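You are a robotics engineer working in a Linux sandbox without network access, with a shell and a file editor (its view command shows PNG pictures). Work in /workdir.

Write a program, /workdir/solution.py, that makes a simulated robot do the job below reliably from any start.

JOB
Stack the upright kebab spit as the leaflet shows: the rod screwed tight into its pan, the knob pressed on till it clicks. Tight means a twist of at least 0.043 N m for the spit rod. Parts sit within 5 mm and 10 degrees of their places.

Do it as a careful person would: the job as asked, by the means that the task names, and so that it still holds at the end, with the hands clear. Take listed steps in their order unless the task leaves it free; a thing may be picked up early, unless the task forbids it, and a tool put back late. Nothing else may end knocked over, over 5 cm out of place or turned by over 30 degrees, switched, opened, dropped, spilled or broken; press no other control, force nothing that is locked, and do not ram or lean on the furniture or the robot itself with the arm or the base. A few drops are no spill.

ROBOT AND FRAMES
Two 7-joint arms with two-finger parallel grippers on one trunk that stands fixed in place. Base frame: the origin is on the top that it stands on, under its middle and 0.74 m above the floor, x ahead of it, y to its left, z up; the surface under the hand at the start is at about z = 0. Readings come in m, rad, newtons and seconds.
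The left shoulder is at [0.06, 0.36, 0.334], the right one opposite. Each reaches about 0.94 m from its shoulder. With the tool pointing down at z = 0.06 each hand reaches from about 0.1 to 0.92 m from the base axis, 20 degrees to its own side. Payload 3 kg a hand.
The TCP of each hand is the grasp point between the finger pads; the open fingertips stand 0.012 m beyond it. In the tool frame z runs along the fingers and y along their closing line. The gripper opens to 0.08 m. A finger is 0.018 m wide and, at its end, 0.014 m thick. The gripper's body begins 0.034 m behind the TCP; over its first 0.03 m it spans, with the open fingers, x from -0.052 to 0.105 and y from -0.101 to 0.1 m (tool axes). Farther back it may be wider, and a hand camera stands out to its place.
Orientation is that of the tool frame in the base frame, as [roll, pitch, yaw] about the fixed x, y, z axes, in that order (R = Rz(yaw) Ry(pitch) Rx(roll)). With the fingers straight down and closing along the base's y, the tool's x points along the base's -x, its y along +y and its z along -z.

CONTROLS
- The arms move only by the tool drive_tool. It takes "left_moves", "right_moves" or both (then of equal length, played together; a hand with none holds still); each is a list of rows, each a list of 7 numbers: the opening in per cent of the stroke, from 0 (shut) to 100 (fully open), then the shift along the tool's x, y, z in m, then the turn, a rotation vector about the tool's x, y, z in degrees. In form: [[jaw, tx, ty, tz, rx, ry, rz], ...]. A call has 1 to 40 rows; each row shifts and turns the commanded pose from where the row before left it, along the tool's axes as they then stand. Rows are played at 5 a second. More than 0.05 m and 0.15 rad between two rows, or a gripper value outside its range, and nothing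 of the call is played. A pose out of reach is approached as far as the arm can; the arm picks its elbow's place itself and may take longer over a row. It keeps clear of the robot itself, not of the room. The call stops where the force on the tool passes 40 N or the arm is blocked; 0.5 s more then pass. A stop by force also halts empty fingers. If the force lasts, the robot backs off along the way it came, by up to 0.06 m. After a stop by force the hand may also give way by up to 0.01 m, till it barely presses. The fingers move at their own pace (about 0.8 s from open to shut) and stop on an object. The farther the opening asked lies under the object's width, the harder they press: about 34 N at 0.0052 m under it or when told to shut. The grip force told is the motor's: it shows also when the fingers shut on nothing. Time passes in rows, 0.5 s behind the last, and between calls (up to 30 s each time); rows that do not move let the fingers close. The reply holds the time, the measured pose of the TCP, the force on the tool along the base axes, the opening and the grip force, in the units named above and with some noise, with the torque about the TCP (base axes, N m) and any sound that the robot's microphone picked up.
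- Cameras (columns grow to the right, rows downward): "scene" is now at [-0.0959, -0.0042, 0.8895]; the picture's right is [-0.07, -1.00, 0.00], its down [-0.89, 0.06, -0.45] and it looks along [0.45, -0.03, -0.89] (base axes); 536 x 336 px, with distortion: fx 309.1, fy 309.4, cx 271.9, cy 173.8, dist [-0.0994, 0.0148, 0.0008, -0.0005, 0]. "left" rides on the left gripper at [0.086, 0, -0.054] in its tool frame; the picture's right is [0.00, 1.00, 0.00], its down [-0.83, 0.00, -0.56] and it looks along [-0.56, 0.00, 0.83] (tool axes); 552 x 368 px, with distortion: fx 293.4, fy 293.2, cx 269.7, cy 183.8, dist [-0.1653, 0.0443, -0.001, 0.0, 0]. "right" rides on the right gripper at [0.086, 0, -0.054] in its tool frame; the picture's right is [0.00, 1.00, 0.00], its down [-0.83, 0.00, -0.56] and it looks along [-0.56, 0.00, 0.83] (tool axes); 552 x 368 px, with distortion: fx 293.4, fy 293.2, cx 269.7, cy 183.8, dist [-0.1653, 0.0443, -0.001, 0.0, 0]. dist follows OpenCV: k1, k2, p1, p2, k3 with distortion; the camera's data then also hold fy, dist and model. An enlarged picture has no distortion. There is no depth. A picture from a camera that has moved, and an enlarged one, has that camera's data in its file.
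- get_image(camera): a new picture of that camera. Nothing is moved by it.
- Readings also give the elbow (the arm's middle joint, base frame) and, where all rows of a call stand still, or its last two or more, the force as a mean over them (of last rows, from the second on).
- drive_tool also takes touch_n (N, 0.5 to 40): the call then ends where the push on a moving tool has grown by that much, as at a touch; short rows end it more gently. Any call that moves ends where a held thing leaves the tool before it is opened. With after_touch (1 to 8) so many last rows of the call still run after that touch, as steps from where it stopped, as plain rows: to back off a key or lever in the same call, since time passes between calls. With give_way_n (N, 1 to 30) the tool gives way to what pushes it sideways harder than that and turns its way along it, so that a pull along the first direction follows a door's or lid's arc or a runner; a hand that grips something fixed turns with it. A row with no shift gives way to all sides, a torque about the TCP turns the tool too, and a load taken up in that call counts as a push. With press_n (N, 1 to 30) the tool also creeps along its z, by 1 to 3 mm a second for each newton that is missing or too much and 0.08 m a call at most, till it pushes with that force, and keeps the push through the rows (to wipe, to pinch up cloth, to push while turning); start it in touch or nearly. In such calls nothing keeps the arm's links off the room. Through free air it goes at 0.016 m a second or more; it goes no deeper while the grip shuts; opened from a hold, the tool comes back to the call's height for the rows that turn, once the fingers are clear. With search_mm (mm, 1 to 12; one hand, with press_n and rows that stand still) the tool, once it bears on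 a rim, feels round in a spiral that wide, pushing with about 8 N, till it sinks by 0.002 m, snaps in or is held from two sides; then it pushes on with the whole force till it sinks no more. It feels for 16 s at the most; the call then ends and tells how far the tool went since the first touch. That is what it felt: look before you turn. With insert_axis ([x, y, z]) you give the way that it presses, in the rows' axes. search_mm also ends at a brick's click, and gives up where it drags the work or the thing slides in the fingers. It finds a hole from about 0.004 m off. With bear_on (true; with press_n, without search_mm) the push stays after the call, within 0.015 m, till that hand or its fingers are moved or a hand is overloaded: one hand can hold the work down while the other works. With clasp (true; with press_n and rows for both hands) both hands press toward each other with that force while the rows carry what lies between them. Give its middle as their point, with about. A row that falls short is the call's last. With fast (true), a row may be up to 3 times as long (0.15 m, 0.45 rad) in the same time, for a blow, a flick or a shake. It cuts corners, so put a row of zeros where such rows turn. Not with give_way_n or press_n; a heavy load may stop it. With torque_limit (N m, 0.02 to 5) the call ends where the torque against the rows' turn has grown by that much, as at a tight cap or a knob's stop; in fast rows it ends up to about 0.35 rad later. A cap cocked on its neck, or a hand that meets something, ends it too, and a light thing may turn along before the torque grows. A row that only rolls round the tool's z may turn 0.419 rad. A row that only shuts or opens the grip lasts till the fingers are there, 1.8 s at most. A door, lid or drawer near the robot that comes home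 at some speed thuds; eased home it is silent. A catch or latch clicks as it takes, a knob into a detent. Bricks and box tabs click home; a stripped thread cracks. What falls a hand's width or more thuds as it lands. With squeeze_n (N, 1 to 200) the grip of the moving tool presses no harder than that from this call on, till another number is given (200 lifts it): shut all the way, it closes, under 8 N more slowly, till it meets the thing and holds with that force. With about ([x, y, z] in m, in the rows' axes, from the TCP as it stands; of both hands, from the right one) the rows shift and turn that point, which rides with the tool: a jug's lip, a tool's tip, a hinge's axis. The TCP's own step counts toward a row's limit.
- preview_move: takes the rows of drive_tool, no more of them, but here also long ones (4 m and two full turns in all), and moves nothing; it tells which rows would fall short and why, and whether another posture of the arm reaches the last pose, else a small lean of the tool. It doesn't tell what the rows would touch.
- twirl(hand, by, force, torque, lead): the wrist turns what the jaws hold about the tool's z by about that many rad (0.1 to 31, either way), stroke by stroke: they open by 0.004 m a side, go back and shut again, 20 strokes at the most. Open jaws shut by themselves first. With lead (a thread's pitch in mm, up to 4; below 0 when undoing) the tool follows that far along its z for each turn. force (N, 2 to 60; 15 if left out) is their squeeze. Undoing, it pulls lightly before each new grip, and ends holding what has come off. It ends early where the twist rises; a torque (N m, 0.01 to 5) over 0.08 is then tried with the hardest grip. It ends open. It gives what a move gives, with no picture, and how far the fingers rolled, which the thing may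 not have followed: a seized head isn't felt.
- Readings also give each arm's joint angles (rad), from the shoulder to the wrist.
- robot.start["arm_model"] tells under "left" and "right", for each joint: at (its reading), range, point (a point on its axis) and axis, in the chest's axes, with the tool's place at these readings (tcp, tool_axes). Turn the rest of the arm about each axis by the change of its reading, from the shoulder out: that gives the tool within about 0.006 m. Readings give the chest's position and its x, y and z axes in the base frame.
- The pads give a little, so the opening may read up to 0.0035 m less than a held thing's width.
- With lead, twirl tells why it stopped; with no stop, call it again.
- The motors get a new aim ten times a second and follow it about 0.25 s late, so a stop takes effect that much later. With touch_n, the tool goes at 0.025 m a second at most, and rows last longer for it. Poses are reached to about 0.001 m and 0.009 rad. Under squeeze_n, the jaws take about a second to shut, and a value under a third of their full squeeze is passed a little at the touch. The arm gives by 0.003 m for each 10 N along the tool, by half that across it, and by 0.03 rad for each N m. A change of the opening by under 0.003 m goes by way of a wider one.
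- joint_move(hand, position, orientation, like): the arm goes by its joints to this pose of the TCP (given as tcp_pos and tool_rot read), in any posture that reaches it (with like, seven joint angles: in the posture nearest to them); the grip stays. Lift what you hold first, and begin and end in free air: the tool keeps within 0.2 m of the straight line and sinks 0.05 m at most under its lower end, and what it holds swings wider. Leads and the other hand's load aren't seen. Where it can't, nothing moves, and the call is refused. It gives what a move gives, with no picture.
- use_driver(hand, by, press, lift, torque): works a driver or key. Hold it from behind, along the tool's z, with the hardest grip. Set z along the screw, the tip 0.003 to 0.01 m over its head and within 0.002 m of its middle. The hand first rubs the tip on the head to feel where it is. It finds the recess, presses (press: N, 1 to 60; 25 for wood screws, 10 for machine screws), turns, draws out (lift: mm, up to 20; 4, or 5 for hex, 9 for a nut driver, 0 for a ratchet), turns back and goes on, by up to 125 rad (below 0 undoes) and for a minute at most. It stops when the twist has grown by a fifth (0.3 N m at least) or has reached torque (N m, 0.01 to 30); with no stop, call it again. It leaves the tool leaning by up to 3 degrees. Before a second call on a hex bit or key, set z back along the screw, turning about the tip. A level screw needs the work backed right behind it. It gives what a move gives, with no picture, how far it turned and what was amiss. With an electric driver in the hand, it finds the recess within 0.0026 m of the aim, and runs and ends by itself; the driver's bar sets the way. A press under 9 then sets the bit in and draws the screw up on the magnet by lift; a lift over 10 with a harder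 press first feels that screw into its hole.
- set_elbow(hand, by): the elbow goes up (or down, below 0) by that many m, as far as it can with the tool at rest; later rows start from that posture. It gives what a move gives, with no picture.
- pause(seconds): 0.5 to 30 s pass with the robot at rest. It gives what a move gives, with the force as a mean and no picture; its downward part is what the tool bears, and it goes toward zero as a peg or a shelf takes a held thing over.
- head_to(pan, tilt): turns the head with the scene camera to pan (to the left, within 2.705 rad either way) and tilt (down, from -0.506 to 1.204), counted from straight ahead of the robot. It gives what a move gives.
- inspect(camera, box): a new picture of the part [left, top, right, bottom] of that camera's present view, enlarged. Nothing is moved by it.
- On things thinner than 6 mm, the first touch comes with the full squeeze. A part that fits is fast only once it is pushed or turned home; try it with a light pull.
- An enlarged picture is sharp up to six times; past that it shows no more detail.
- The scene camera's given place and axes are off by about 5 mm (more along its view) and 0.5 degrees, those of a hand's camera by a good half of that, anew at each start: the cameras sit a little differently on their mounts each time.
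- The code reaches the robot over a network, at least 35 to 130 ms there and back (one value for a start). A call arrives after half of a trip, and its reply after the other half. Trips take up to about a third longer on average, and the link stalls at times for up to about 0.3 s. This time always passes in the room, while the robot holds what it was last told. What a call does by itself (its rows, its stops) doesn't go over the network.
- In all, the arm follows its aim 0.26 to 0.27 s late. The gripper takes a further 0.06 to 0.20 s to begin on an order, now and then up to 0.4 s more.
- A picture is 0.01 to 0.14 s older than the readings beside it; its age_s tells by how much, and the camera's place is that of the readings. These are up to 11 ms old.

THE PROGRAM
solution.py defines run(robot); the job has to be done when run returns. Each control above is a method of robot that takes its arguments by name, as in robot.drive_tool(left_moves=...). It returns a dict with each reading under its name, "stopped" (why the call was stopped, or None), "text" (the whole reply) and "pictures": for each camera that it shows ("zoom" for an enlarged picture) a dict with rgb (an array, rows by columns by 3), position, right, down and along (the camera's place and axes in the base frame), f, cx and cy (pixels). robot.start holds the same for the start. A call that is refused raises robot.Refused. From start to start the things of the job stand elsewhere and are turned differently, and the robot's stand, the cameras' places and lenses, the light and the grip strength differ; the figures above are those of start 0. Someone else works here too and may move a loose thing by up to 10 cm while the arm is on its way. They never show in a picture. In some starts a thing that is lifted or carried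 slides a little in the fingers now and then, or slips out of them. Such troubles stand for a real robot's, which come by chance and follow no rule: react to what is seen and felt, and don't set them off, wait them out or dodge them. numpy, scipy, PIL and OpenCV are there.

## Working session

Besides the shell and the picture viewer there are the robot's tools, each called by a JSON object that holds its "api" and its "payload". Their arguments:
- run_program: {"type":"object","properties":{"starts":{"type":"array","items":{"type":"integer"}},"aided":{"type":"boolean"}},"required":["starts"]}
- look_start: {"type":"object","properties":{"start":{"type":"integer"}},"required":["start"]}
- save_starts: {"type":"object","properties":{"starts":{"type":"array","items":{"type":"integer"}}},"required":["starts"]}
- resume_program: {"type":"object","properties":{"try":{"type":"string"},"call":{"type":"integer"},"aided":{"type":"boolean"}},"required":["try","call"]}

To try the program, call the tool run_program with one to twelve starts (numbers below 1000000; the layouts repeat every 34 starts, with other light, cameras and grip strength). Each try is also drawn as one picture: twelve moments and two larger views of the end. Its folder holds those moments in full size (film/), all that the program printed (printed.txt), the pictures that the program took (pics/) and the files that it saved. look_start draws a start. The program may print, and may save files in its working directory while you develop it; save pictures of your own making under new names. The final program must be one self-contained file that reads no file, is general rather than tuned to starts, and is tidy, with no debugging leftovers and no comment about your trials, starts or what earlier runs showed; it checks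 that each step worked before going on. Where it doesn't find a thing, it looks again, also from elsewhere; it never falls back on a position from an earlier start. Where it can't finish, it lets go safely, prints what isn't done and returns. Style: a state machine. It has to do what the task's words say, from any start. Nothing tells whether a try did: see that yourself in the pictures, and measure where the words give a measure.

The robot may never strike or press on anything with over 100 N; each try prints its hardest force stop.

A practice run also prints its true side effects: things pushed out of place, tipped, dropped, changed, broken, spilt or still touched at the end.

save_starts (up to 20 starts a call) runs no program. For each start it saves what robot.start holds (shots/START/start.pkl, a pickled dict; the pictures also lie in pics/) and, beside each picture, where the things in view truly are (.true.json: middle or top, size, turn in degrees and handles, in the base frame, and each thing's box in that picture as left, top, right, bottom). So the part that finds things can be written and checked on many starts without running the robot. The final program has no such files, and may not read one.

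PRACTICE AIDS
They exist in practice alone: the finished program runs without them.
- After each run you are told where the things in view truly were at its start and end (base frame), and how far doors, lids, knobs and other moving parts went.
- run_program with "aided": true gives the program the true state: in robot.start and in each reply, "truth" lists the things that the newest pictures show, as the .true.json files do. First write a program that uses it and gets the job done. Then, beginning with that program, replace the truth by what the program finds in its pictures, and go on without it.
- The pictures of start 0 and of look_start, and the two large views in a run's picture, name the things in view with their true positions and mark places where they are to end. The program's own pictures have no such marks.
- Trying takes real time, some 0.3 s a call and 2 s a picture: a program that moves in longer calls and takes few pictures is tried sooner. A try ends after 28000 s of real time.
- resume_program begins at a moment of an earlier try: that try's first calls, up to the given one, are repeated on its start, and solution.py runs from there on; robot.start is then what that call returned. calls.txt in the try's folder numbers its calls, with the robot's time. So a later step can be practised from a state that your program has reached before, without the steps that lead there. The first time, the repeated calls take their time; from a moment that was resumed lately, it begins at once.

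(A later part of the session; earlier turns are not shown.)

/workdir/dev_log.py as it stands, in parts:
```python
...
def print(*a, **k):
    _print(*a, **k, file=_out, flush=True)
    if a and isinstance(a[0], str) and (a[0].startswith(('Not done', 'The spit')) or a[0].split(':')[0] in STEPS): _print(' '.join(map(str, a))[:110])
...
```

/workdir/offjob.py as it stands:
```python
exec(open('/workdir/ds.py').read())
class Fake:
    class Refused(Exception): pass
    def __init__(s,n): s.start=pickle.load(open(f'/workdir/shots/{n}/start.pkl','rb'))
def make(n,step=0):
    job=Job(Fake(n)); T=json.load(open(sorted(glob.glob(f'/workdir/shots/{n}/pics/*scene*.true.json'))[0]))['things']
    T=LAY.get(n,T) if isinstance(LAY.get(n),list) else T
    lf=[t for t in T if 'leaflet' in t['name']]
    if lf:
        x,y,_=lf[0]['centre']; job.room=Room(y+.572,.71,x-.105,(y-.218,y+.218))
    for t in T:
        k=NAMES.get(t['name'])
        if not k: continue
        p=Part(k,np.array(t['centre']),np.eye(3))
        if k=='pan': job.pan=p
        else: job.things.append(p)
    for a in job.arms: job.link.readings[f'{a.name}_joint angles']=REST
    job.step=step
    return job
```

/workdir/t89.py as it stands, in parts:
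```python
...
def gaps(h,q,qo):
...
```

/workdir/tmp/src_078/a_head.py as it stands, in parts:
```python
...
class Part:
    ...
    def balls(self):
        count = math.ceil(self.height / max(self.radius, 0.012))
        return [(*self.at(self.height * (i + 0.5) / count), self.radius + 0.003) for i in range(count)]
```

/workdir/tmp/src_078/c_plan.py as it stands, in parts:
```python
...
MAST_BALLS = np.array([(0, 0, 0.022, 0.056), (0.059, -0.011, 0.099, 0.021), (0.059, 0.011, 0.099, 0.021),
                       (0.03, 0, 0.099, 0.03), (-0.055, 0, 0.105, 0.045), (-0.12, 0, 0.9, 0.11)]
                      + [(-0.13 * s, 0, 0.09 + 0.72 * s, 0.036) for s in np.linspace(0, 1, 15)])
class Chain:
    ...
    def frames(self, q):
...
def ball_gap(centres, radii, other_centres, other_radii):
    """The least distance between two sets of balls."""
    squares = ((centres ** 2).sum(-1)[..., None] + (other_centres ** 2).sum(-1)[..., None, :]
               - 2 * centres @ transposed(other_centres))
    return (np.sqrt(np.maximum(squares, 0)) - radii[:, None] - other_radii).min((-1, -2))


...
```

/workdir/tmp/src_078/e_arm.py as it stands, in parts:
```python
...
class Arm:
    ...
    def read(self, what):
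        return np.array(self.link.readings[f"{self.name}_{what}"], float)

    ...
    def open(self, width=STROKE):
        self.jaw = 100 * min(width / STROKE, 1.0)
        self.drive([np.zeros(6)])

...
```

{"api": "run_program", "payload": {"starts": [2086,2087,2088,2089,2090,2091,2092,2093,2094,2095,2096,2097]}}

```text
start 2086: the program ran to its end; ended at 714 s after 350 calls; force stops 0; side effects: none; picture: runs/079_start2086/film.png
truly, at the start (base frame, m): spit drip pan middle [0.36, 0.045, 0.01], turned -88.0 degrees; onion slice middle [0.133, -0.008, 0.007], turned -22.0 degrees; kefta patty middle [0.102, 0.102, 0.009], turned 57.0 degrees; tomato slice middle [0.252, -0.291, 0.014], turned -14.0 degrees; kefta patty middle [0.534, 0.381, 0.009], turned -178.0 degrees; zucchini slice middle [0.547, -0.202, 0.007], turned 123.0 degrees; kefta patty middle [0.367, 0.303, 0.017], turned -84.0 degrees; lemon slice middle [0.345, -0.136, 0.014], turned 86.0 degrees; spit rod middle [0.254, 0.387, 0.075], turned -90.0 degrees; spit knob middle [0.217, 0.159, 0.015], turned -15.0 degrees; leaflet middle [0.623, 0.09, 0.133], turned -90.0 degrees; rod holder middle [0.254, 0.387, 0.02], turned -90.0 degrees; meat board middle [0.37, 0.28, 0.004], turned -90.0 degrees; vegetable board middle [0.309, -0.211, 0.004], turned -102.0 degrees
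truly, at the end (base frame, m): spit drip pan middle [0.359, 0.043, 0.01], turned -88.0 degrees; onion slice middle [0.359, 0.043, 0.027], turned -32.0 degrees; kefta patty middle [0.358, 0.042, 0.073], turned -13.0 degrees; tomato slice middle [0.359, 0.043, 0.058], turned 45.0 degrees; kefta patty middle [0.359, 0.042, 0.104], turned 143.0 degrees; zucchini slice middle [0.359, 0.044, 0.088], turned 143.0 degrees; kefta patty middle [0.36, 0.043, 0.043], turned -104.0 degrees; lemon slice middle [0.359, 0.043, 0.119], turned 106.0 degrees; spit knob middle [0.359, 0.043, 0.145], turned -45.0 degrees; second left window handle middle [0.779, -0.365, 0.637], turned to 0.0 degrees (shut 0.0, open 90.0)
truly, parts that move: second left window sash turns from 0 (shut) to 80 (open) degrees: 0 at the start, 0 to 0 on the way, 0 at the end; second left window handle turns from 0 (shut) to 90 (open) degrees: 0 at the start, 0 to 0 on the way, 0 at the end
The spit is stacked.

start 2087: the program ran to its end; ended at 626 s after 315 calls; force stops 0; side effects: none; picture: runs/079_start2087/film.png
truly, at the start (base frame, m): spit drip pan middle [0.26, -0.023, 0.01], turned 126.0 degrees; onion slice middle [0.334, -0.242, 0.015], turned 171.0 degrees; kefta patty middle [0.379, 0.182, 0.017], turned 33.0 degrees; tomato slice middle [0.147, -0.224, 0.006], turned 125.0 degrees; kefta patty middle [0.449, 0.046, 0.009], turned -89.0 degrees; zucchini slice middle [0.424, -0.22, 0.015], turned 67.0 degrees; kefta patty middle [0.16, 0.158, 0.009], turned -75.0 degrees; lemon slice middle [0.441, -0.401, 0.006], turned 66.0 degrees; spit rod middle [0.432, 0.288, 0.075], turned -98.0 degrees; spit knob middle [0.523, -0.298, 0.015], turned -40.0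 degrees; leaflet middle [0.619, -0.04, 0.133], turned -90.0 degrees; rod holder middle [0.432, 0.288, 0.02], turned -98.0 degrees; meat board middle [0.37, 0.18, 0.004], turned -90.0 degrees; vegetable board middle [0.34, -0.27, 0.004], turned -90.0 degrees
truly, at the end (base frame, m): spit drip pan middle [0.26, -0.023, 0.01], turned 126.0 degrees; onion slice middle [0.26, -0.022, 0.027], turned -168.0 degrees; kefta patty middle [0.26, -0.023, 0.073], turned 3.0 degrees; tomato slice middle [0.26, -0.022, 0.058], turned 95.0 degrees; kefta patty middle [0.259, -0.023, 0.043], turned -129.0 degrees; zucchini slice middle [0.259, -0.023, 0.088], turned 46.0 degrees; kefta patty middle [0.26, -0.022, 0.104], turned -85.0 degrees; lemon slice middle [0.261, -0.023, 0.119], turned 136.0 degrees; spit rod middle [0.26, -0.023, 0.078], turned -148.0 degrees; spit knob middle [0.26, -0.023, 0.145], turned 2.0 degrees; window sash middle [0.217, 0.653, 0.775], turned to 0.0 degrees (shut 0.0, open 80.0); second left window handle middle [0.779, -0.465, 0.637], turned to 0.0 degrees (shut 0.0, open 90.0); second left window sash middle [0.853, -0.211, 0.775], turned to 0.0 degrees (shut 0.0, open 80.0)
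truly, parts that move: window sash turns from 0 (shut) to 80 (open) degrees: 0 at the start, 0 to 0 on the way, 0 at the end; second left window sash turns from 0 (shut) to 80 (open) degrees: 0 at the start, 0 to 0 on the way, 0 at the end; second left window handle turns from 0 (shut) to 90 (open) degrees: 0 at the start, 0 to 0 on the way, 0 at the end
The spit is stacked.

start 2088: the program ran to its end; ended at 656 s after 339 calls; force stops 0; side effects: none; picture: runs/079_start2088/film.png
truly, at the start (base frame, m): spit drip pan middle [0.231, -0.058, 0.01], turned -4.0 degrees; onion slice middle [0.411, -0.136, 0.007], turned 159.0 degrees; kefta patty middle [0.137, 0.131, 0.009], turned 7.0 degrees; tomato slice middle [0.285, -0.237, 0.014], turned -32.0 degrees; kefta patty middle [0.521, 0.304, 0.009], turned -13.0 degrees; zucchini slice middle [0.388, -0.297, 0.015], turned -139.0 degrees; kefta patty middle [0.461, 0.204, 0.017], turned 175.0 degrees; lemon slice middle [0.385, 0.024, 0.006], turned -177.0 degrees; spit rod middle [0.351, 0.329, 0.075], turned -94.0 degrees; spit knob middle [0.416, 0.091, 0.015], turned -119.0 degrees; leaflet middle [0.622, -0.031, 0.133], turned -90.0 degrees; rod holder middle [0.351, 0.329, 0.02], turned -94.0 degrees; meat board middle [0.37, 0.18, 0.004], turned -90.0 degrees
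truly, at the end (base frame, m): spit drip pan middle [0.23, -0.057, 0.01], turned -4.0 degrees; onion slice middle [0.23, -0.058, 0.027], turned 178.0 degrees; kefta patty middle [0.23, -0.058, 0.104], turned -25.0 degrees; tomato slice middle [0.23, -0.058, 0.058], turned -25.0 degrees; kefta patty middle [0.23, -0.058, 0.043], turned -74.0 degrees; zucchini slice middle [0.23, -0.057, 0.088], turned -139.0 degrees; kefta patty middle [0.231, -0.057, 0.073], turned 131.0 degrees; lemon slice middle [0.23, -0.057, 0.119], turned -173.0 degrees; spit rod middle [0.23, -0.057, 0.078], turned 168.0 degrees; spit knob middle [0.23, -0.057, 0.145], turned -110.0 degrees; window sash middle [0.217, 0.653, 0.775], turned to 0.0 degrees (shut 0.0, open 80.0); second left window handle middle [0.779, -0.464, 0.637], turned to 0.0 degrees (shut 0.0, open 90.0); second left window sash middle [0.853, -0.211, 0.775], turned to 0.0 degrees (shut 0.0, open 80.0)
truly, parts that move: window sash turns from 0 (shut) to 80 (open) degrees: 0 at the start, 0 to 0 on the way, 0 at the end; second left window handle turns from 0 (shut) to 90 (open) degrees: 0 at the start, 0 to 0 on the way, 0 at the end; second left window sash turns from 0 (shut) to 80 (open) degrees: 0 at the start, 0 to 0 on the way, 0 at the end
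rod: the fingers do not get down to it
The spit is stacked.

start 2089: the program ran to its end; ended at 677 s after 333 calls; force stops 0; side effects: none; picture: runs/079_start2089/film.png
truly, at the start (base frame, m): spit drip pan middle [0.28, 0.039, 0.01], turned -8.0 degrees; onion slice middle [0.376, -0.292, 0.013], turned 99.0 degrees; kefta patty middle [0.123, 0.18, 0.009], turned 90.0 degrees; tomato slice middle [0.467, -0.159, 0.006], turned 33.0 degrees; kefta patty middle [0.37, 0.282, 0.017], turned -36.0 degrees; zucchini slice middle [0.147, -0.21, 0.007], turned 118.0 degrees; kefta patty middle [0.5, 0.351, 0.014], turned -74.0 degrees; lemon slice middle [0.127, -0.088, 0.006], turned 73.0 degrees; spit rod middle [0.298, 0.417, 0.075], turned -111.0 degrees; spit knob middle [0.44, -0.009, 0.015], turned 158.0 degrees; leaflet middle [0.619, 0.06, 0.133], turned -90.0 degrees; rod holder middle [0.298, 0.417, 0.02], turned -111.0 degrees; meat board middle [0.37, 0.28, 0.004], turned -90.0 degrees; vegetable board middle [0.305, -0.2, 0.004], turned -80.0 degrees
truly, at the end (base frame, m): spit drip pan middle [0.28, 0.039, 0.01], turned -8.0 degrees; onion slice middle [0.279, 0.04, 0.027], turned 109.0 degrees; kefta patty middle [0.279, 0.04, 0.073], turned 10.0 degrees; tomato slice middle [0.28, 0.039, 0.058], turned 12.0 degrees; kefta patty middle [0.279, 0.039, 0.043], turned -35.0 degrees; zucchini slice middle [0.279, 0.039, 0.088], turned 87.0 degrees; kefta patty middle [0.279, 0.039, 0.104], turned -169.0 degrees; lemon slice middle [0.279, 0.04, 0.119], turned 113.0 degrees; spit knob middle [0.28, 0.039, 0.145], turned 109.0 degrees; second left window handle middle [0.779, -0.364, 0.637], turned to 0.0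 degrees (shut 0.0, open 90.0)
truly, parts that move: second left window sash turns from 0 (shut) to 80 (open) degrees: 0 at the start, 0 to 0 on the way, 0 at the end; second left window handle turns from 0 (shut) to 90 (open) degrees: 0 at the start, 0 to 0 on the way, 0 at the end
knob: it is not where it seemed to be
The spit is stacked.

start 2090: the program ran to its end; ended at 645 s after 326 calls; force stops 0; side effects: none; picture: runs/079_start2090/film.png
truly, at the start (base frame, m): spit drip pan middle [0.299, 0.016, 0.01], turned -78.0 degrees; onion slice middle [0.368, -0.355, 0.007], turned 117.0 degrees; kefta patty middle [0.295, 0.396, 0.009], turned -159.0 degrees; tomato slice middle [0.457, 0.076, 0.006], turned -48.0 degrees; kefta patty middle [0.577, 0.346, 0.009], turned -146.0 degrees; zucchini slice middle [0.456, -0.015, 0.007], turned -46.0 degrees; kefta patty middle [0.406, 0.456, 0.009], turned 112.0 degrees; lemon slice middle [0.396, -0.184, 0.014], turned 86.0 degrees; spit rod middle [0.391, 0.347, 0.075], turned -100.0 degrees; spit knob middle [0.455, -0.316, 0.015], turned 56.0 degrees; leaflet middle [0.619, 0.01, 0.133], turned -90.0 degrees; rod holder middle [0.391, 0.347, 0.02], turned -100.0 degrees; meat board middle [0.37, 0.23, 0.004], turned -90.0 degrees
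truly, at the end (base frame, m): spit drip pan middle [0.299, 0.015, 0.01], turned -78.0 degrees; onion slice middle [0.3, 0.015, 0.027], turned 127.0 degrees; kefta patty middle [0.3, 0.015, 0.043], turned 161.0 degrees; tomato slice middle [0.298, 0.016, 0.058], turned -58.0 degrees; kefta patty middle [0.299, 0.015, 0.104], turned 166.0 degrees; zucchini slice middle [0.299, 0.015, 0.088], turned -49.0 degrees; kefta patty middle [0.299, 0.015, 0.073], turned 12.0 degrees; lemon slice middle [0.3, 0.015, 0.119], turned 96.0 degrees; spit rod middle [0.299, 0.015, 0.078], turned -84.0 degrees; spit knob middle [0.299, 0.015, 0.145], turned 56.0 degrees; second left window handle middle [0.779, -0.414, 0.637], turned to 0.0 degrees (shut 0.0, open 90.0); window sash middle [0.217, 0.703, 0.775], turned to 0.0 degrees (shut 0.0, open 80.0)
truly, parts that move: window sash turns from 0 (shut) to 80 (open) degrees: 0 at the start, 0 to 0 on the way, 0 at the end; second left window sash turns from 0 (shut) to 80 (open) degrees: 0 at the start, 0 to 0 on the way, 0 at the end; second left window handle turns from 0 (shut) to 90 (open) degrees: 0 at the start, 0 to 0 on the way, 0 at the end
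The spit is stacked.

start 2091: the program ran to its end; ended at 657 s after 319 calls; force stops 0; side effects: none; picture: runs/079_start2091/film.png
truly, at the start (base frame, m): spit drip pan middle [0.364, 0.011, 0.01], turned -2.0 degrees; onion slice middle [0.275, -0.149, 0.007], turned 41.0 degrees; kefta patty middle [0.217, 0.205, 0.014], turned 45.0 degrees; tomato slice middle [0.344, -0.351, 0.014], turned 52.0 degrees; kefta patty middle [0.549, 0.266, 0.009], turned 134.0 degrees; zucchini slice middle [0.431, -0.249, 0.015], turned 42.0 degrees; kefta patty middle [0.408, 0.177, 0.017], turned 136.0 degrees; lemon slice middle [0.18, -0.29, 0.006], turned -120.0 degrees; spit rod middle [0.348, 0.31, 0.075], turned -82.0 degrees; spit knob middle [0.136, -0.13, 0.015], turned -117.0 degrees; leaflet middle [0.619, -0.04, 0.133], turned -90.0 degrees; rod holder middle [0.348, 0.31, 0.02], turned -82.0 degrees; meat board middle [0.37, 0.18, 0.004], turned -90.0 degrees; vegetable board middle [0.372, -0.315, 0.004], turned -94.0 degrees
truly, at the end (base frame, m): spit drip pan middle [0.364, 0.011, 0.01], turned -2.0 degrees; onion slice middle [0.364, 0.011, 0.027], turned 55.0 degrees; kefta patty middle [0.363, 0.011, 0.073], turned 75.0 degrees; tomato slice middle [0.364, 0.012, 0.058], turned 73.0 degrees; kefta patty middle [0.364, 0.01, 0.104], turned 113.0 degrees; zucchini slice middle [0.363, 0.011, 0.088], turned -28.0 degrees; kefta patty middle [0.363, 0.011, 0.043], turned 85.0 degrees; lemon slice middle [0.364, 0.012, 0.119], turned -125.0 degrees; spit rod middle [0.364, 0.011, 0.078], turned -103.0 degrees; spit knob middle [0.364, 0.011, 0.145], turned -67.0 degrees; window sash middle [0.217, 0.653, 0.775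], turned to 0.0 degrees (shut 0.0, open 80.0); second left window handle middle [0.779, -0.464, 0.637], turned to 0.0 degrees (shut 0.0, open 90.0); second left window sash middle [0.853, -0.211, 0.775], turned to 0.0 degrees (shut 0.0, open 80.0)
truly, parts that move: window sash turns from 0 (shut) to 80 (open) degrees: 0 at the start, 0 to 0 on the way, 0 at the end; second left window sash turns from 0 (shut) to 80 (open) degrees: 0 at the start, 0 to 0 on the way, 0 at the end; second left window handle turns from 0 (shut) to 90 (open) degrees: 0 at the start, 0 to 0 on the way, 0 at the end
The spit is stacked.

start 2092: the program ran to its end; ended at 674 s after 327 calls; force stops 0; side effects: none; picture: runs/079_start2092/film.png
truly, at the start (base frame, m): spit drip pan middle [0.3, 0.002, 0.01], turned -92.0 degrees; onion slice middle [0.323, -0.172, 0.014], turned -34.0 degrees; kefta patty middle [0.379, 0.181, 0.017], turned 128.0 degrees; tomato slice middle [0.093, -0.112, 0.006], turned -35.0 degrees; kefta patty middle [0.483, 0.332, 0.009], turned -109.0 degrees; zucchini slice middle [0.247, -0.324, 0.015], turned -89.0 degrees; kefta patty middle [0.134, 0.211, 0.009], turned 164.0 degrees; lemon slice middle [0.524, -0.302, 0.006], turned -106.0 degrees; spit rod middle [0.361, 0.317, 0.075], turned -83.0 degrees; spit knob middle [0.17, -0.044, 0.015], turned 58.0 degrees; leaflet middle [0.619, -0.04, 0.133], turned -90.0 degrees; rod holder middle [0.361, 0.317, 0.02], turned -83.0 degrees; meat board middle [0.364, 0.177, 0.004], turned -91.0 degrees
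truly, at the end (base frame, m): spit drip pan middle [0.298, 0.002, 0.01], turned -92.0 degrees; onion slice middle [0.298, 0.002, 0.027], turned -40.0 degrees; kefta patty middle [0.299, 0.002, 0.073], turned 107.0 degrees; tomato slice middle [0.299, 0.002, 0.058], turned 23.0 degrees; kefta patty middle [0.299, 0.002, 0.043], turned -179.0 degrees; zucchini slice middle [0.298, 0.001, 0.088], turned -55.0 degrees; kefta patty middle [0.298, 0.002, 0.104], turned 144.0 degrees; lemon slice middle [0.297, 0.003, 0.119], turned -46.0 degrees; spit rod middle [0.298, 0.002, 0.078], turned -104.0 degrees; spit knob middle [0.298, 0.002, 0.145], turned 38.0 degrees; window sash middle [0.217, 0.653, 0.775], turned to 0.0 degrees (shut 0.0, open 80.0); second left window handle middle [0.779, -0.464, 0.637], turned to 0.0 degrees (shut 0.0, open 90.0); second left window sash middle [0.853, -0.211, 0.775], turned to 0.0 degrees (shut 0.0, open 80.0)
truly, parts that move: window sash turns from 0 (shut) to 80 (open) degrees: 0 at the start, 0 to 0 on the way, 0 at the end; second left window sash turns from 0 (shut) to 80 (open) degrees: 0 at the start, 0 to 0 on the way, 0 at the end; second left window handle turns from 0 (shut) to 90 (open) degrees: 0 at the start, 0 to 0 on the way, 0 at the end
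The spit is stacked.

start 2093: the program ran to its end; ended at 662 s after 334 calls; force stops 0; side effects: none; picture: runs/079_start2093/film.png
truly, at the start (base frame, m): spit drip pan middle [0.357, -0.024, 0.01], turned -91.0 degrees; onion slice middle [0.312, -0.301, 0.015], turned -67.0 degrees; kefta patty middle [0.557, 0.286, 0.009], turned 21.0 degrees; tomato slice middle [0.26, -0.196, 0.014], turned 33.0 degrees; kefta patty middle [0.231, 0.128, 0.017], turned -174.0 degrees; zucchini slice middle [0.541, -0.358, 0.007], turned -166.0 degrees; kefta patty middle [0.177, 0.22, 0.014], turned -160.0 degrees; lemon slice middle [0.449, -0.189, 0.011], turned -156.0 degrees; spit rod middle [0.3, 0.31, 0.075], turned -74.0 degrees; spit knob middle [0.496, -0.295, 0.015], turned -85.0 degrees; leaflet middle [0.625, -0.062, 0.133], turned -89.0 degrees; rod holder middle [0.3, 0.31, 0.02], turned -74.0 degrees; meat board middle [0.328, 0.171, 0.004], turned -82.0 degrees; vegetable board middle [0.322, -0.251, 0.004], turned -101.0 degrees
truly, at the end (base frame, m): spit drip pan middle [0.357, -0.025, 0.01], turned -91.0 degrees; onion slice middle [0.356, -0.026, 0.027], turned -48.0 degrees; kefta patty middle [0.358, -0.025, 0.073], turned -25.0 degrees; tomato slice middle [0.356, -0.025, 0.058], turned 30.0 degrees; kefta patty middle [0.356, -0.026, 0.043], turned 155.0 degrees; zucchini slice middle [0.358, -0.025, 0.088], turned -106.0 degrees; kefta patty middle [0.357, -0.025, 0.104], turned 147.0 degrees; lemon slice middle [0.357, -0.026, 0.119], turned -124.0 degrees; spit rod middle [0.357, -0.025, 0.078], turned -140.0 degrees; spit knob middle [0.357, -0.025, 0.145], turned 48.0 degrees; window sash middle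 [0.217, 0.653, 0.775], turned to 0.0 degrees (shut 0.0, open 80.0); second left window handle middle [0.779, -0.464, 0.637], turned to 0.0 degrees (shut 0.0, open 90.0); second left window sash middle [0.853, -0.211, 0.775], turned to 0.0 degrees (shut 0.0, open 80.0)
truly, parts that move: window sash turns from 0 (shut) to 80 (open) degrees: 0 at the start, 0 to 0 on the way, 0 at the end; second left window sash turns from 0 (shut) to 80 (open) degrees: 0 at the start, 0 to 0 on the way, 0 at the end; second left window handle turns from 0 (shut) to 90 (open) degrees: 0 at the start, 0 to 0 on the way, 0 at the end
The spit is stacked.

start 2094: the program ran to its end; ended at 667 s after 335 calls; force stops 0; side effects: none; picture: runs/079_start2094/film.png
truly, at the start (base frame, m): spit drip pan middle [0.216, -0.041, 0.01], turned -88.0 degrees; onion slice middle [0.287, -0.399, 0.011], turned -6.0 degrees; kefta patty middle [0.434, 0.03, 0.009], turned -90.0 degrees; tomato slice middle [0.213, -0.186, 0.013], turned -8.0 degrees; kefta patty middle [0.359, 0.189, 0.017], turned -44.0 degrees; zucchini slice middle [0.483, -0.327, 0.007], turned 109.0 degrees; kefta patty middle [0.178, 0.205, 0.014], turned -83.0 degrees; lemon slice middle [0.306, -0.296, 0.014], turned 41.0 degrees; spit rod middle [0.316, 0.313, 0.075], turned -110.0 degrees; spit knob middle [0.405, -0.133, 0.015], turned 16.0 degrees; leaflet middle [0.597, -0.036, 0.133], turned -86.0 degrees; rod holder middle [0.316, 0.313, 0.02], turned -110.0 degrees; meat board middle [0.327, 0.189, 0.004], turned -94.0 degrees
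truly, at the end (base frame, m): spit drip pan middle [0.216, -0.042, 0.01], turned -88.0 degrees; onion slice middle [0.217, -0.042, 0.027], turned 24.0 degrees; kefta patty middle [0.216, -0.043, 0.104], turned -100.0 degrees; tomato slice middle [0.216, -0.043, 0.058], turned 6.0 degrees; kefta patty middle [0.216, -0.042, 0.043], turned -34.0 degrees; zucchini slice middle [0.216, -0.042, 0.088], turned 170.0 degrees; kefta patty middle [0.215, -0.043, 0.073], turned -20.0 degrees; lemon slice middle [0.216, -0.043, 0.119], turned 50.0 degrees; spit rod middle [0.216, -0.042, 0.078], turned -148.0 degrees; spit knob middle [0.216, -0.042, 0.145], turned -33.0 degrees; window sash middle [0.217, 0.653, 0.775], turned to 0.0 degrees (shut 0.0, open 80.0); second left window handle middle [0.779, -0.465, 0.637], turned to 0.0 degrees (shut 0.0, open 90.0); second left window sash middle [0.853, -0.211, 0.775], turned to 0.0 degrees (shut 0.0, open 80.0)
truly, parts that move: window sash turns from 0 (shut) to 80 (open) degrees: 0 at the start, 0 to 0 on the way, 0 at the end; second left window sash turns from 0 (shut) to 80 (open) degrees: 0 at the start, 0 to 0 on the way, 0 at the end; second left window handle turns from 0 (shut) to 90 (open) degrees: 0 at the start, 0 to 0 on the way, 0 at the end
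The spit is stacked.

start 2095: the program ran to its end; ended at 696 s after 353 calls; force stops 0; side effects: none; picture: runs/079_start2095/film.png
truly, at the start (base frame, m): spit drip pan middle [0.2, -0.013, 0.01], turned -51.0 degrees; onion slice middle [0.197, -0.388, 0.011], turned 136.0 degrees; kefta patty middle [0.489, 0.312, 0.009], turned -27.0 degrees; tomato slice middle [0.232, -0.303, 0.014], turned -101.0 degrees; kefta patty middle [0.111, 0.204, 0.009], turned -165.0 degrees; zucchini slice middle [0.409, -0.094, 0.007], turned 19.0 degrees; kefta patty middle [0.418, 0.044, 0.009], turned -92.0 degrees; lemon slice middle [0.214, -0.188, 0.014], turned 44.0 degrees; spit rod middle [0.268, 0.286, 0.075], turned -89.0 degrees; spit knob middle [0.428, -0.283, 0.015], turned -12.0 degrees; leaflet middle [0.574, -0.036, 0.133], turned -91.0 degrees; rod holder middle [0.268, 0.286, 0.02], turned -89.0 degrees; meat board middle [0.32, 0.18, 0.004], turned -90.0 degrees
truly, at the end (base frame, m): spit drip pan middle [0.199, -0.014, 0.01], turned -51.0 degrees; onion slice middle [0.199, -0.013, 0.027], turned 170.0 degrees; kefta patty middle [0.199, -0.014, 0.073], turned -107.0 degrees; tomato slice middle [0.199, -0.013, 0.058], turned -85.0 degrees; kefta patty middle [0.2, -0.014, 0.043], turned -114.0 degrees; zucchini slice middle [0.2, -0.014, 0.088], turned 22.0 degrees; kefta patty middle [0.2, -0.013, 0.104], turned -130.0 degrees; lemon slice middle [0.198, -0.014, 0.119], turned 55.0 degrees; spit rod middle [0.199, -0.014, 0.078], turned -113.0 degrees; spit knob middle [0.199, -0.014, 0.145], turned -32.0 degrees; second left window handle middle [0.729, -0.464, 0.637], turned to 0.0 degrees (shut 0.0,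 open 90.0); second left window sash middle [0.803, -0.211, 0.775], turned to 0.0 degrees (shut 0.0, open 80.0); window sash middle [0.167, 0.653, 0.775], turned to 0.0 degrees (shut 0.0, open 80.0)
truly, parts that move: window sash turns from 0 (shut) to 80 (open) degrees: 0 at the start, 0 to 0 on the way, 0 at the end; second left window sash turns from 0 (shut) to 80 (open) degrees: 0 at the start, 0 to 0 on the way, 0 at the end; second left window handle turns from 0 (shut) to 90 (open) degrees: 0 at the start, 0 to 0 on the way, 0 at the end
The spit is stacked.

start 2096: the program ran to its end; ended at 655 s after 346 calls; force stops 0; side effects: none; picture: runs/079_start2096/film.png
truly, at the start (base frame, m): spit drip pan middle [0.367, -0.064, 0.01], turned -89.0 degrees; onion slice middle [0.543, -0.341, 0.007], turned -150.0 degrees; kefta patty middle [0.429, 0.322, 0.009], turned -28.0 degrees; tomato slice middle [0.074, -0.146, 0.006], turned -159.0 degrees; kefta patty middle [0.183, -0.037, 0.009], turned 54.0 degrees; zucchini slice middle [0.397, -0.357, 0.015], turned -57.0 degrees; kefta patty middle [0.236, 0.082, 0.009], turned -25.0 degrees; lemon slice middle [0.305, -0.217, 0.014], turned 14.0 degrees; spit rod middle [0.326, 0.34, 0.075], turned -69.0 degrees; spit knob middle [0.499, -0.013, 0.015], turned 91.0 degrees; leaflet middle [0.627, -0.045, 0.133], turned -90.0 degrees; rod holder middle [0.326, 0.34, 0.02], turned -69.0 degrees; meat board middle [0.37, 0.18, 0.004], turned -90.0 degrees
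truly, at the end (base frame, m): spit drip pan middle [0.366, -0.065, 0.01], turned -89.0 degrees; onion slice middle [0.366, -0.064, 0.027], turned -89.0 degrees; kefta patty middle [0.367, -0.064, 0.104], turned -68.0 degrees; tomato slice middle [0.366, -0.065, 0.058], turned -89.0 degrees; kefta patty middle [0.367, -0.064, 0.073], turned 79.0 degrees; zucchini slice middle [0.366, -0.064, 0.088], turned -57.0 degrees; kefta patty middle [0.367, -0.064, 0.043], turned -140.0 degrees; lemon slice middle [0.365, -0.065, 0.119], turned 45.0 degrees; spit knob middle [0.366, -0.065, 0.145], turned 81.0 degrees; window sash middle [0.217, 0.653, 0.775], turned to 0.0 degrees (shut 0.0, open 80.0); second left window handle middle [0.779, -0.464, 0.637], turned to 0.0 degrees (shut 0.0, open 90.0); second left window sash middle [0.853, -0.211, 0.775], turned to 0.0 degrees (shut 0.0, open 80.0)
truly, parts that move: window sash turns from 0 (shut) to 80 (open) degrees: 0 at the start, 0 to 0 on the way, 0 at the end; second left window sash turns from 0 (shut) to 80 (open) degrees: 0 at the start, 0 to 0 on the way, 0 at the end; second left window handle turns from 0 (shut) to 90 (open) degrees: 0 at the start, 0 to 0 on the way, 0 at the end
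The spit is stacked.

start 2097: the program ran to its end; ended at 648 s after 320 calls; force stops 0; side effects: none; picture: runs/079_start2097/film.png
truly, at the start (base frame, m): spit drip pan middle [0.358, -0.059, 0.01], turned -92.0 degrees; onion slice middle [0.508, -0.309, 0.007], turned 95.0 degrees; kefta patty middle [0.3, 0.358, 0.009], turned 43.0 degrees; tomato slice middle [0.241, -0.313, 0.013], turned 45.0 degrees; kefta patty middle [0.211, 0.048, 0.009], turned 154.0 degrees; zucchini slice middle [0.179, -0.08, 0.007], turned -113.0 degrees; kefta patty middle [0.237, 0.205, 0.017], turned -96.0 degrees; lemon slice middle [0.253, -0.403, 0.006], turned 153.0 degrees; spit rod middle [0.473, 0.304, 0.075], turned -80.0 degrees; spit knob middle [0.387, 0.074, 0.015], turned -51.0 degrees; leaflet middle [0.618, -0.026, 0.133], turned -90.0 degrees; rod holder middle [0.473, 0.304, 0.02], turned -80.0 degrees; meat board middle [0.325, 0.181, 0.004], turned -83.0 degrees; vegetable board middle [0.34, -0.27, 0.004], turned -90.0 degrees
truly, at the end (base frame, m): spit drip pan middle [0.358, -0.059, 0.01], turned -92.0 degrees; onion slice middle [0.358, -0.06, 0.027], turned 124.0 degrees; kefta patty middle [0.359, -0.059, 0.104], turned -7.0 degrees; tomato slice middle [0.359, -0.06, 0.058], turned 5.0 degrees; kefta patty middle [0.359, -0.06, 0.073], turned 165.0 degrees; zucchini slice middle [0.357, -0.06, 0.088], turned -65.0 degrees; kefta patty middle [0.358, -0.059, 0.043], turned -136.0 degrees; lemon slice middle [0.359, -0.059, 0.119], turned -84.0 degrees; spit rod middle [0.358, -0.059, 0.078], turned -130.0 degrees; spit knob middle [0.358, -0.059, 0.145], turned -64.0 degrees; window sash middle [0.217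, 0.653, 0.775], turned to 0.0 degrees (shut 0.0, open 80.0); second left window handle middle [0.779, -0.465, 0.637], turned to 0.0 degrees (shut 0.0, open 90.0); second left window sash middle [0.853, -0.211, 0.775], turned to 0.0 degrees (shut 0.0, open 80.0)
truly, parts that move: window sash turns from 0 (shut) to 80 (open) degrees: 0 at the start, 0 to 0 on the way, 0 at the end; second left window sash turns from 0 (shut) to 80 (open) degrees: 0 at the start, 0 to 0 on the way, 0 at the end; second left window handle turns from 0 (shut) to 90 (open) degrees: 0 at the start, 0 to 0 on the way, 0 at the end
The spit is stacked.
```

```bash
cd /workdir; head -100 runs/079_start2088/calls.txt | awk '{printf "%s:%s:%s ",$1,$2,substr($4,1,5)}'; echo; ls runs/079_start2088/pics | grep png | head -50 | tr '\n' ' '; cat mont.py
```

```text
1:4.5:drive 2:6.7:drive 3:9.6:joint 4:12.3:joint 5:13.5:head_ 6:13.5:get_i 7:13.6:inspe 8:13.6:inspe 9:13.7:inspe 10:13.7:inspe 11:13.8:inspe 12:13.8:inspe 13:18.1:joint 14:20.3:joint 15:20.4:inspe 16:23.8:joint 17:23.8:inspe 18:26.1:joint 19:28.3:joint 20:28.3:inspe 21:30.9:joint 22:33.3:joint 23:35.7:joint 24:38.2:joint 25:38.2:inspe 26:41.5:joint 27:44.5:joint 28:46.2:joint 29:48.0:joint 30:48.0:inspe 31:50.7:joint 32:50.8:inspe 33:54.1:joint 34:57.4:joint 35:57.4:inspe 36:59.8:joint 37:62.1:joint 38:64.4:joint 39:66.7:joint 40:66.8:inspe 41:70.5:joint 42:73.5:joint 43:75.5:joint 44:77.2:joint 45:77.3:inspe 46:80.4:joint 47:80.4:inspe 48:82.2:joint 49:83.5:drive 50:83.6:inspe 51:87.0:drive 52:89.2:drive 53:91.2:drive 54:93.2:joint 55:95.8:joint 56:96.8:head_ 57:96.9:get_i 58:96.9:inspe 59:97.0:inspe 60:97.0:inspe 61:97.1:inspe 62:97.1:inspe 63:97.2:inspe 64:100.7:joint 65:103.2:joint 66:103.2:inspe 67:106.9:joint 68:106.9:inspe 69:110.6:joint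 70:113.6:joint 71:114.3:drive 72:114.4:inspe 73:117.8:drive 74:120.2:drive 75:121.3:drive 76:123.3:drive 77:126.8:joint 78:127.0:inspe 79:127.1:inspe 80:129.3:drive 81:131.0:drive 82:132.2:drive 83:132.3:inspe 84:132.3:inspe 85:133.8:drive 86:135.6:drive 87:136.5:drive 88:137.7:drive 89:139.6:drive 90:141.6:joint 91:144.0:joint 92:144.8:drive 93:144.8:inspe 94:148.2:drive 95:150.3:drive 96:151.5:drive 97:198.1:twirl 98:199.4:drive 99:200.6:drive 100:248.0:twirl 
000_left.png 000_right.png 000_scene.png 008_scene.png 009_zoom.png 010_zoom.png 011_zoom.png 012_zoom.png 013_zoom.png 014_zoom.png 018_zoom.png 020_zoom.png 024_zoom.png 030_zoom.png 037_zoom.png 039_zoom.png 043_zoom.png 050_zoom.png 056_zoom.png 059_zoom.png 062_zoom.png 071_scene.png 072_zoom.png 073_zoom.png 074_zoom.png 075_zoom.png 076_zoom.png 077_zoom.png 081_zoom.png 083_zoom.png 088_zoom.png 096_zoom.png 097_zoom.png 101_zoom.png 102_zoom.png 113_zoom.png 137_zoom.png 141_zoom.png 143_zoom.png 147_zoom.png 154_zoom.png 155_zoom.png 163_zoom.png 168_zoom.png 169_zoom.png 175_zoom.png 177_zoom.png 180_zoom.png 188_zoom.png 189_zoom.png import sys,cv2,numpy as np
def mont(files,cols,out,scale=1.0,labels=None):
    ims=[cv2.imread(f) if isinstance(f,str) else f for f in files]
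    ims=[cv2.resize(i,None,fx=scale,fy=scale,interpolation=cv2.INTER_CUBIC if scale>1 else cv2.INTER_AREA) if scale!=1 else i.copy() for i in ims]
    h=max(i.shape[0] for i in ims);w=max(i.shape[1] for i in ims)
    rows=(len(ims)+cols-1)//cols
    M=np.zeros((rows*h,cols*w,3),np.uint8)
    for k,i in enumerate(ims):
        if labels: cv2.putText(i,str(labels[k]),(4,16),0,0.55,(0,255,255),2)
        M[k//cols*h:k//cols*h+i.shape[0],k%cols*w:k%cols*w+i.shape[1]]=i
    cv2.imwrite(out,M)
if __name__=='__main__':
    fs=sys.argv[4:]
    mont(fs,int(sys.argv[2]),sys.argv[1],float(sys.argv[3]),[f.split('/')[-1][:-4] for f in fs])
```

```bash
cd /workdir && A=runs/079_start2088/pics; B=runs/078_start2074/pics; python3 mont.py tmp/m.png 3 1 $A/008_scene.png $A/062_zoom.png $A/071_scene.png $(ls $B/00[1-9]_scene.png) $B/334_zoom.png $B/343_scene.png
```

```text
(no output)
```

View /workdir/tmp/m.png

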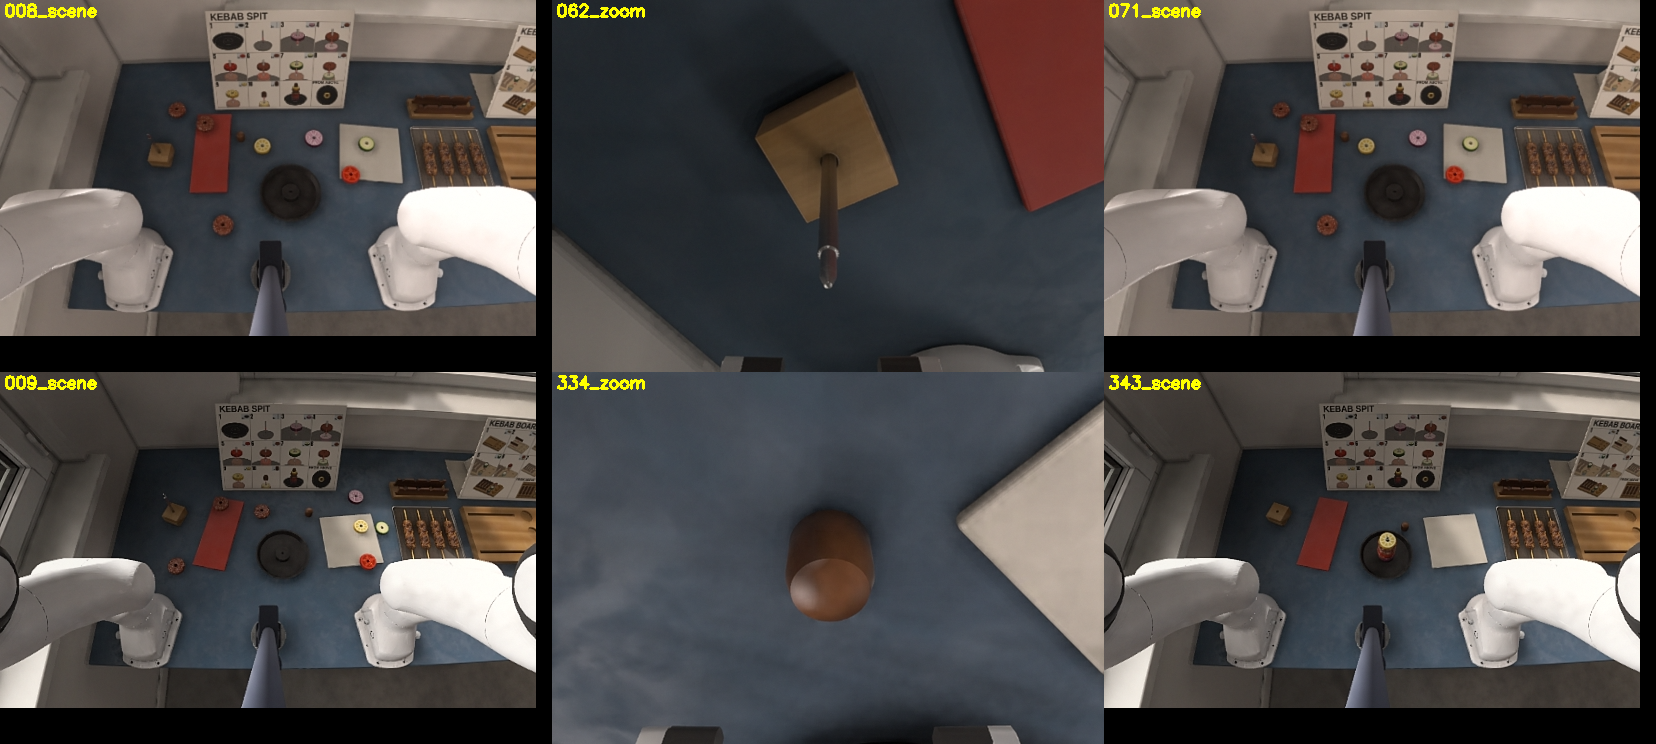

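```bash
cd /workdir; cat > solution.py <<'EOF'
def run(robot):
    print('\n'.join(l[:330] for l in robot.start['text'].split('\n') if not l.startswith(('chest','head','truth'))))
EOF
```

```text
(no output)
```

{"api": "resume_program", "payload": {"try": "079_start2088", "call": 51}}

```text
start 2088: the program ran to its end; ended at 87 s after 0 calls; force stops 0; side effects: none; picture: runs/080_start2088/film.png
truly, at the start (base frame, m): spit drip pan middle [0.231, -0.058, 0.01], turned -4.0 degrees; onion slice middle [0.411, -0.136, 0.007], turned 159.0 degrees; kefta patty middle [0.137, 0.131, 0.009], turned 7.0 degrees; tomato slice middle [0.285, -0.237, 0.014], turned -32.0 degrees; kefta patty middle [0.521, 0.304, 0.009], turned -13.0 degrees; zucchini slice middle [0.388, -0.297, 0.015], turned -139.0 degrees; kefta patty middle [0.461, 0.204, 0.017], turned 175.0 degrees; lemon slice middle [0.385, 0.024, 0.006], turned -177.0 degrees; spit rod middle [0.351, 0.329, 0.075], turned -94.0 degrees; spit knob middle [0.416, 0.091, 0.015], turned -119.0 degrees; leaflet middle [0.622, -0.031, 0.133], turned -90.0 degrees; rod holder middle [0.351, 0.329, 0.02], turned -94.0 degrees; meat board middle [0.37, 0.18, 0.004], turned -90.0 degrees
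truly, at the end (base frame, m): spit drip pan middle [0.231, -0.058, 0.01], turned -4.0 degrees; kefta patty middle [0.137, 0.131, 0.009], turned 7.0 degrees; tomato slice middle [0.285, -0.237, 0.014], turned -32.0 degrees; kefta patty middle [0.521, 0.304, 0.009], turned -13.0 degrees; kefta patty middle [0.461, 0.204, 0.017], turned 175.0 degrees; lemon slice middle [0.385, 0.024, 0.006], turned -177.0 degrees; spit rod middle [0.351, 0.329, 0.075], turned -94.0 degrees; spit knob middle [0.416, 0.091, 0.015], turned -119.0 degrees; rod holder middle [0.351, 0.329, 0.02], turned -94.0 degrees; meat board middle [0.37, 0.18, 0.004], turned -90.0 degrees; window sash middle [0.217, 0.653, 0.775], turned to 0.0 degrees (shut 0.0, open 80.0); leaflet middle [0.622, -0.031, 0.133], turned -90.0 degrees
truly, parts that move: window sash turns from 0 (shut) to 80 (open) degrees: 0 at the start, 0 to 0 on the way, 0 at the end
clock: 87.0
left_tcp_pos: [0.4457, 0.36, 0.8749]
left_tool_rot: [-3.14, 0.895, -3.14]
left_force: [0.7, -0.3, -0.5]
left_mean force: [0.08, 0.27, -0.19]
left_wrist_torque: [0.06, -0.02, -0.03]
left_width: 0.08
left_finger_force: 0.1
left_joint angles: [-0.002, -0.553, 0.0, 1.508, 0.002, 1.293, 0.0]
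left_elbow: [-0.0386, 0.359, 0.6469]
right_tcp_pos: [0.352, 0.3286, 0.129]
right_tool_rot: [-3.142, -0.002, -0.518]
right_force: [1.3, 0.4, -0.3]
right_mean force: [0.02, -0.04, -0.2]
right_wrist_torque: [0.02, 0.01, -0.01]
right_width: 0.0238
right_finger_force: 0.0
right_joint angles: [0.99, 0.88, 0.258, 1.283, -0.236, 1.007, -1.34]
right_elbow: [0.2042, -0.1029, 0.4766]
right joints allow a turn about the tool's z of: [3.84, -2.443]
```

{"api": "resume_program", "payload": {"try": "079_start2088", "call": 52}}

```text
start 2088: the program ran to its end; ended at 89 s after 0 calls; force stops 0; side effects: none; picture: runs/081_start2088/film.png
truly, at the start (base frame, m): spit drip pan middle [0.231, -0.058, 0.01], turned -4.0 degrees; onion slice middle [0.411, -0.136, 0.007], turned 159.0 degrees; kefta patty middle [0.137, 0.131, 0.009], turned 7.0 degrees; tomato slice middle [0.285, -0.237, 0.014], turned -32.0 degrees; kefta patty middle [0.521, 0.304, 0.009], turned -13.0 degrees; zucchini slice middle [0.388, -0.297, 0.015], turned -139.0 degrees; kefta patty middle [0.461, 0.204, 0.017], turned 175.0 degrees; lemon slice middle [0.385, 0.024, 0.006], turned -177.0 degrees; spit rod middle [0.351, 0.329, 0.075], turned -94.0 degrees; spit knob middle [0.416, 0.091, 0.015], turned -119.0 degrees; leaflet middle [0.622, -0.031, 0.133], turned -90.0 degrees; rod holder middle [0.351, 0.329, 0.02], turned -94.0 degrees; meat board middle [0.37, 0.18, 0.004], turned -90.0 degrees
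truly, at the end (base frame, m): spit drip pan middle [0.231, -0.058, 0.01], turned -4.0 degrees; kefta patty middle [0.137, 0.131, 0.009], turned 7.0 degrees; tomato slice middle [0.285, -0.237, 0.014], turned -32.0 degrees; lemon slice middle [0.385, 0.024, 0.006], turned -177.0 degrees; spit rod middle [0.351, 0.329, 0.075], turned -94.0 degrees; spit knob middle [0.416, 0.091, 0.015], turned -119.0 degrees; rod holder middle [0.351, 0.329, 0.02], turned -94.0 degrees; meat board middle [0.37, 0.18, 0.004], turned -90.0 degrees; window sash middle [0.217, 0.653, 0.775], turned to 0.0 degrees (shut 0.0, open 80.0)
truly, parts that move: window sash turns from 0 (shut) to 80 (open) degrees: 0 at the start, 0 to 0 on the way, 0 at the end
clock: 89.2
left_tcp_pos: [0.4457, 0.36, 0.8749]
left_tool_rot: [-3.14, 0.895, -3.14]
left_force: [0.7, -0.3, -0.5]
left_mean force: [0.08, 0.27, -0.19]
left_wrist_torque: [0.06, -0.02, -0.03]
left_width: 0.08
left_finger_force: 0.1
left_joint angles: [-0.002, -0.553, 0.0, 1.508, 0.002, 1.293, 0.0]
left_elbow: [-0.0386, 0.359, 0.6469]
right_tcp_pos: [0.3452, 0.3302, 0.1194]
right_tool_rot: [-3.142, -0.002, -0.527]
right_force: [1.3, 0.4, -0.3]
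right_mean force: [-0.03, -0.08, -0.19]
right_wrist_torque: [0.02, 0.01, -0.01]
right_width: 0.0238
right_finger_force: 0.0
right_joint angles: [0.998, 0.89, 0.257, 1.292, -0.239, 0.99, -1.319]
right_elbow: [0.2032, -0.1009, 0.4736]
right joints allow a turn about the tool's z of: [3.84, -2.618]
```

```bash
cd /workdir && cp tmp/final_078.py solution.py
```

```text
(no output)
```

```bash
cd /workdir && ls runs/081_start2088 runs/081_start2088/film runs/079_start2088; cat runs/079_start2088/pics/062_zoom.json; cat > t98.py <<'EOF'
__name__='x'; exec(open('/workdir/t89.py').read())
ql=np.array([-0.002,-0.553,0,1.508,0.002,1.293,0])
for q in ([0.99, 0.88, 0.258, 1.283, -0.236, 1.007, -1.34],[0.998, 0.89, 0.257, 1.292, -0.239, 0.99, -1.319]):
    q=np.array(q); o,r=C['right'].frames(q); print(o[4],o[5],o[7],gaps('right',q,ql))
    c,rr,l=C['right'].balls(q); print('mast',ball_gap(c[l>=2],rr[l>=2],MAST_BALLS[:,:3],MAST_BALLS[:,3]),'other',ball_gap(c,rr,*C['left'].balls(ql)[:2]))
EOF
python3 t98.py
```

```text
runs/079_start2088:
calls.txt
film
film.png
pics
printed.txt
solution.py

runs/081_start2088:
calls.txt
film
film.png
printed.txt
solution.py

runs/081_start2088/film:
00_84s.png
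01_84s.png
02_84s.png
03_89s.png
04_89s.png
05_89s.png
06_89s.png
07_89s.png
08_89s.png
09_89s.png
10_89s.png
11_89s.png
{"position": [0.4223, 0.2852, 0.2434], "right": [-0.5031, -0.8642, -0.001], "down": [-0.7156, 0.4159, 0.5612], "along": [-0.4847, 0.2831, -0.8276], "f": 385.1, "cx": 277.0, "cy": 239.9, "age_s": 0.047}[ 0.204 -0.102  0.474] [0.326 0.245 0.337] [0.352 0.329 0.13 ] own4=6(8-5)
mast 0.1417502019495477 other 0.0825243905646906
[ 0.203 -0.1    0.471] [0.321 0.246 0.327] [0.345 0.33  0.12 ] own4=6(8-5)
mast 0.13938887189196217 other 0.07683446258011034
```

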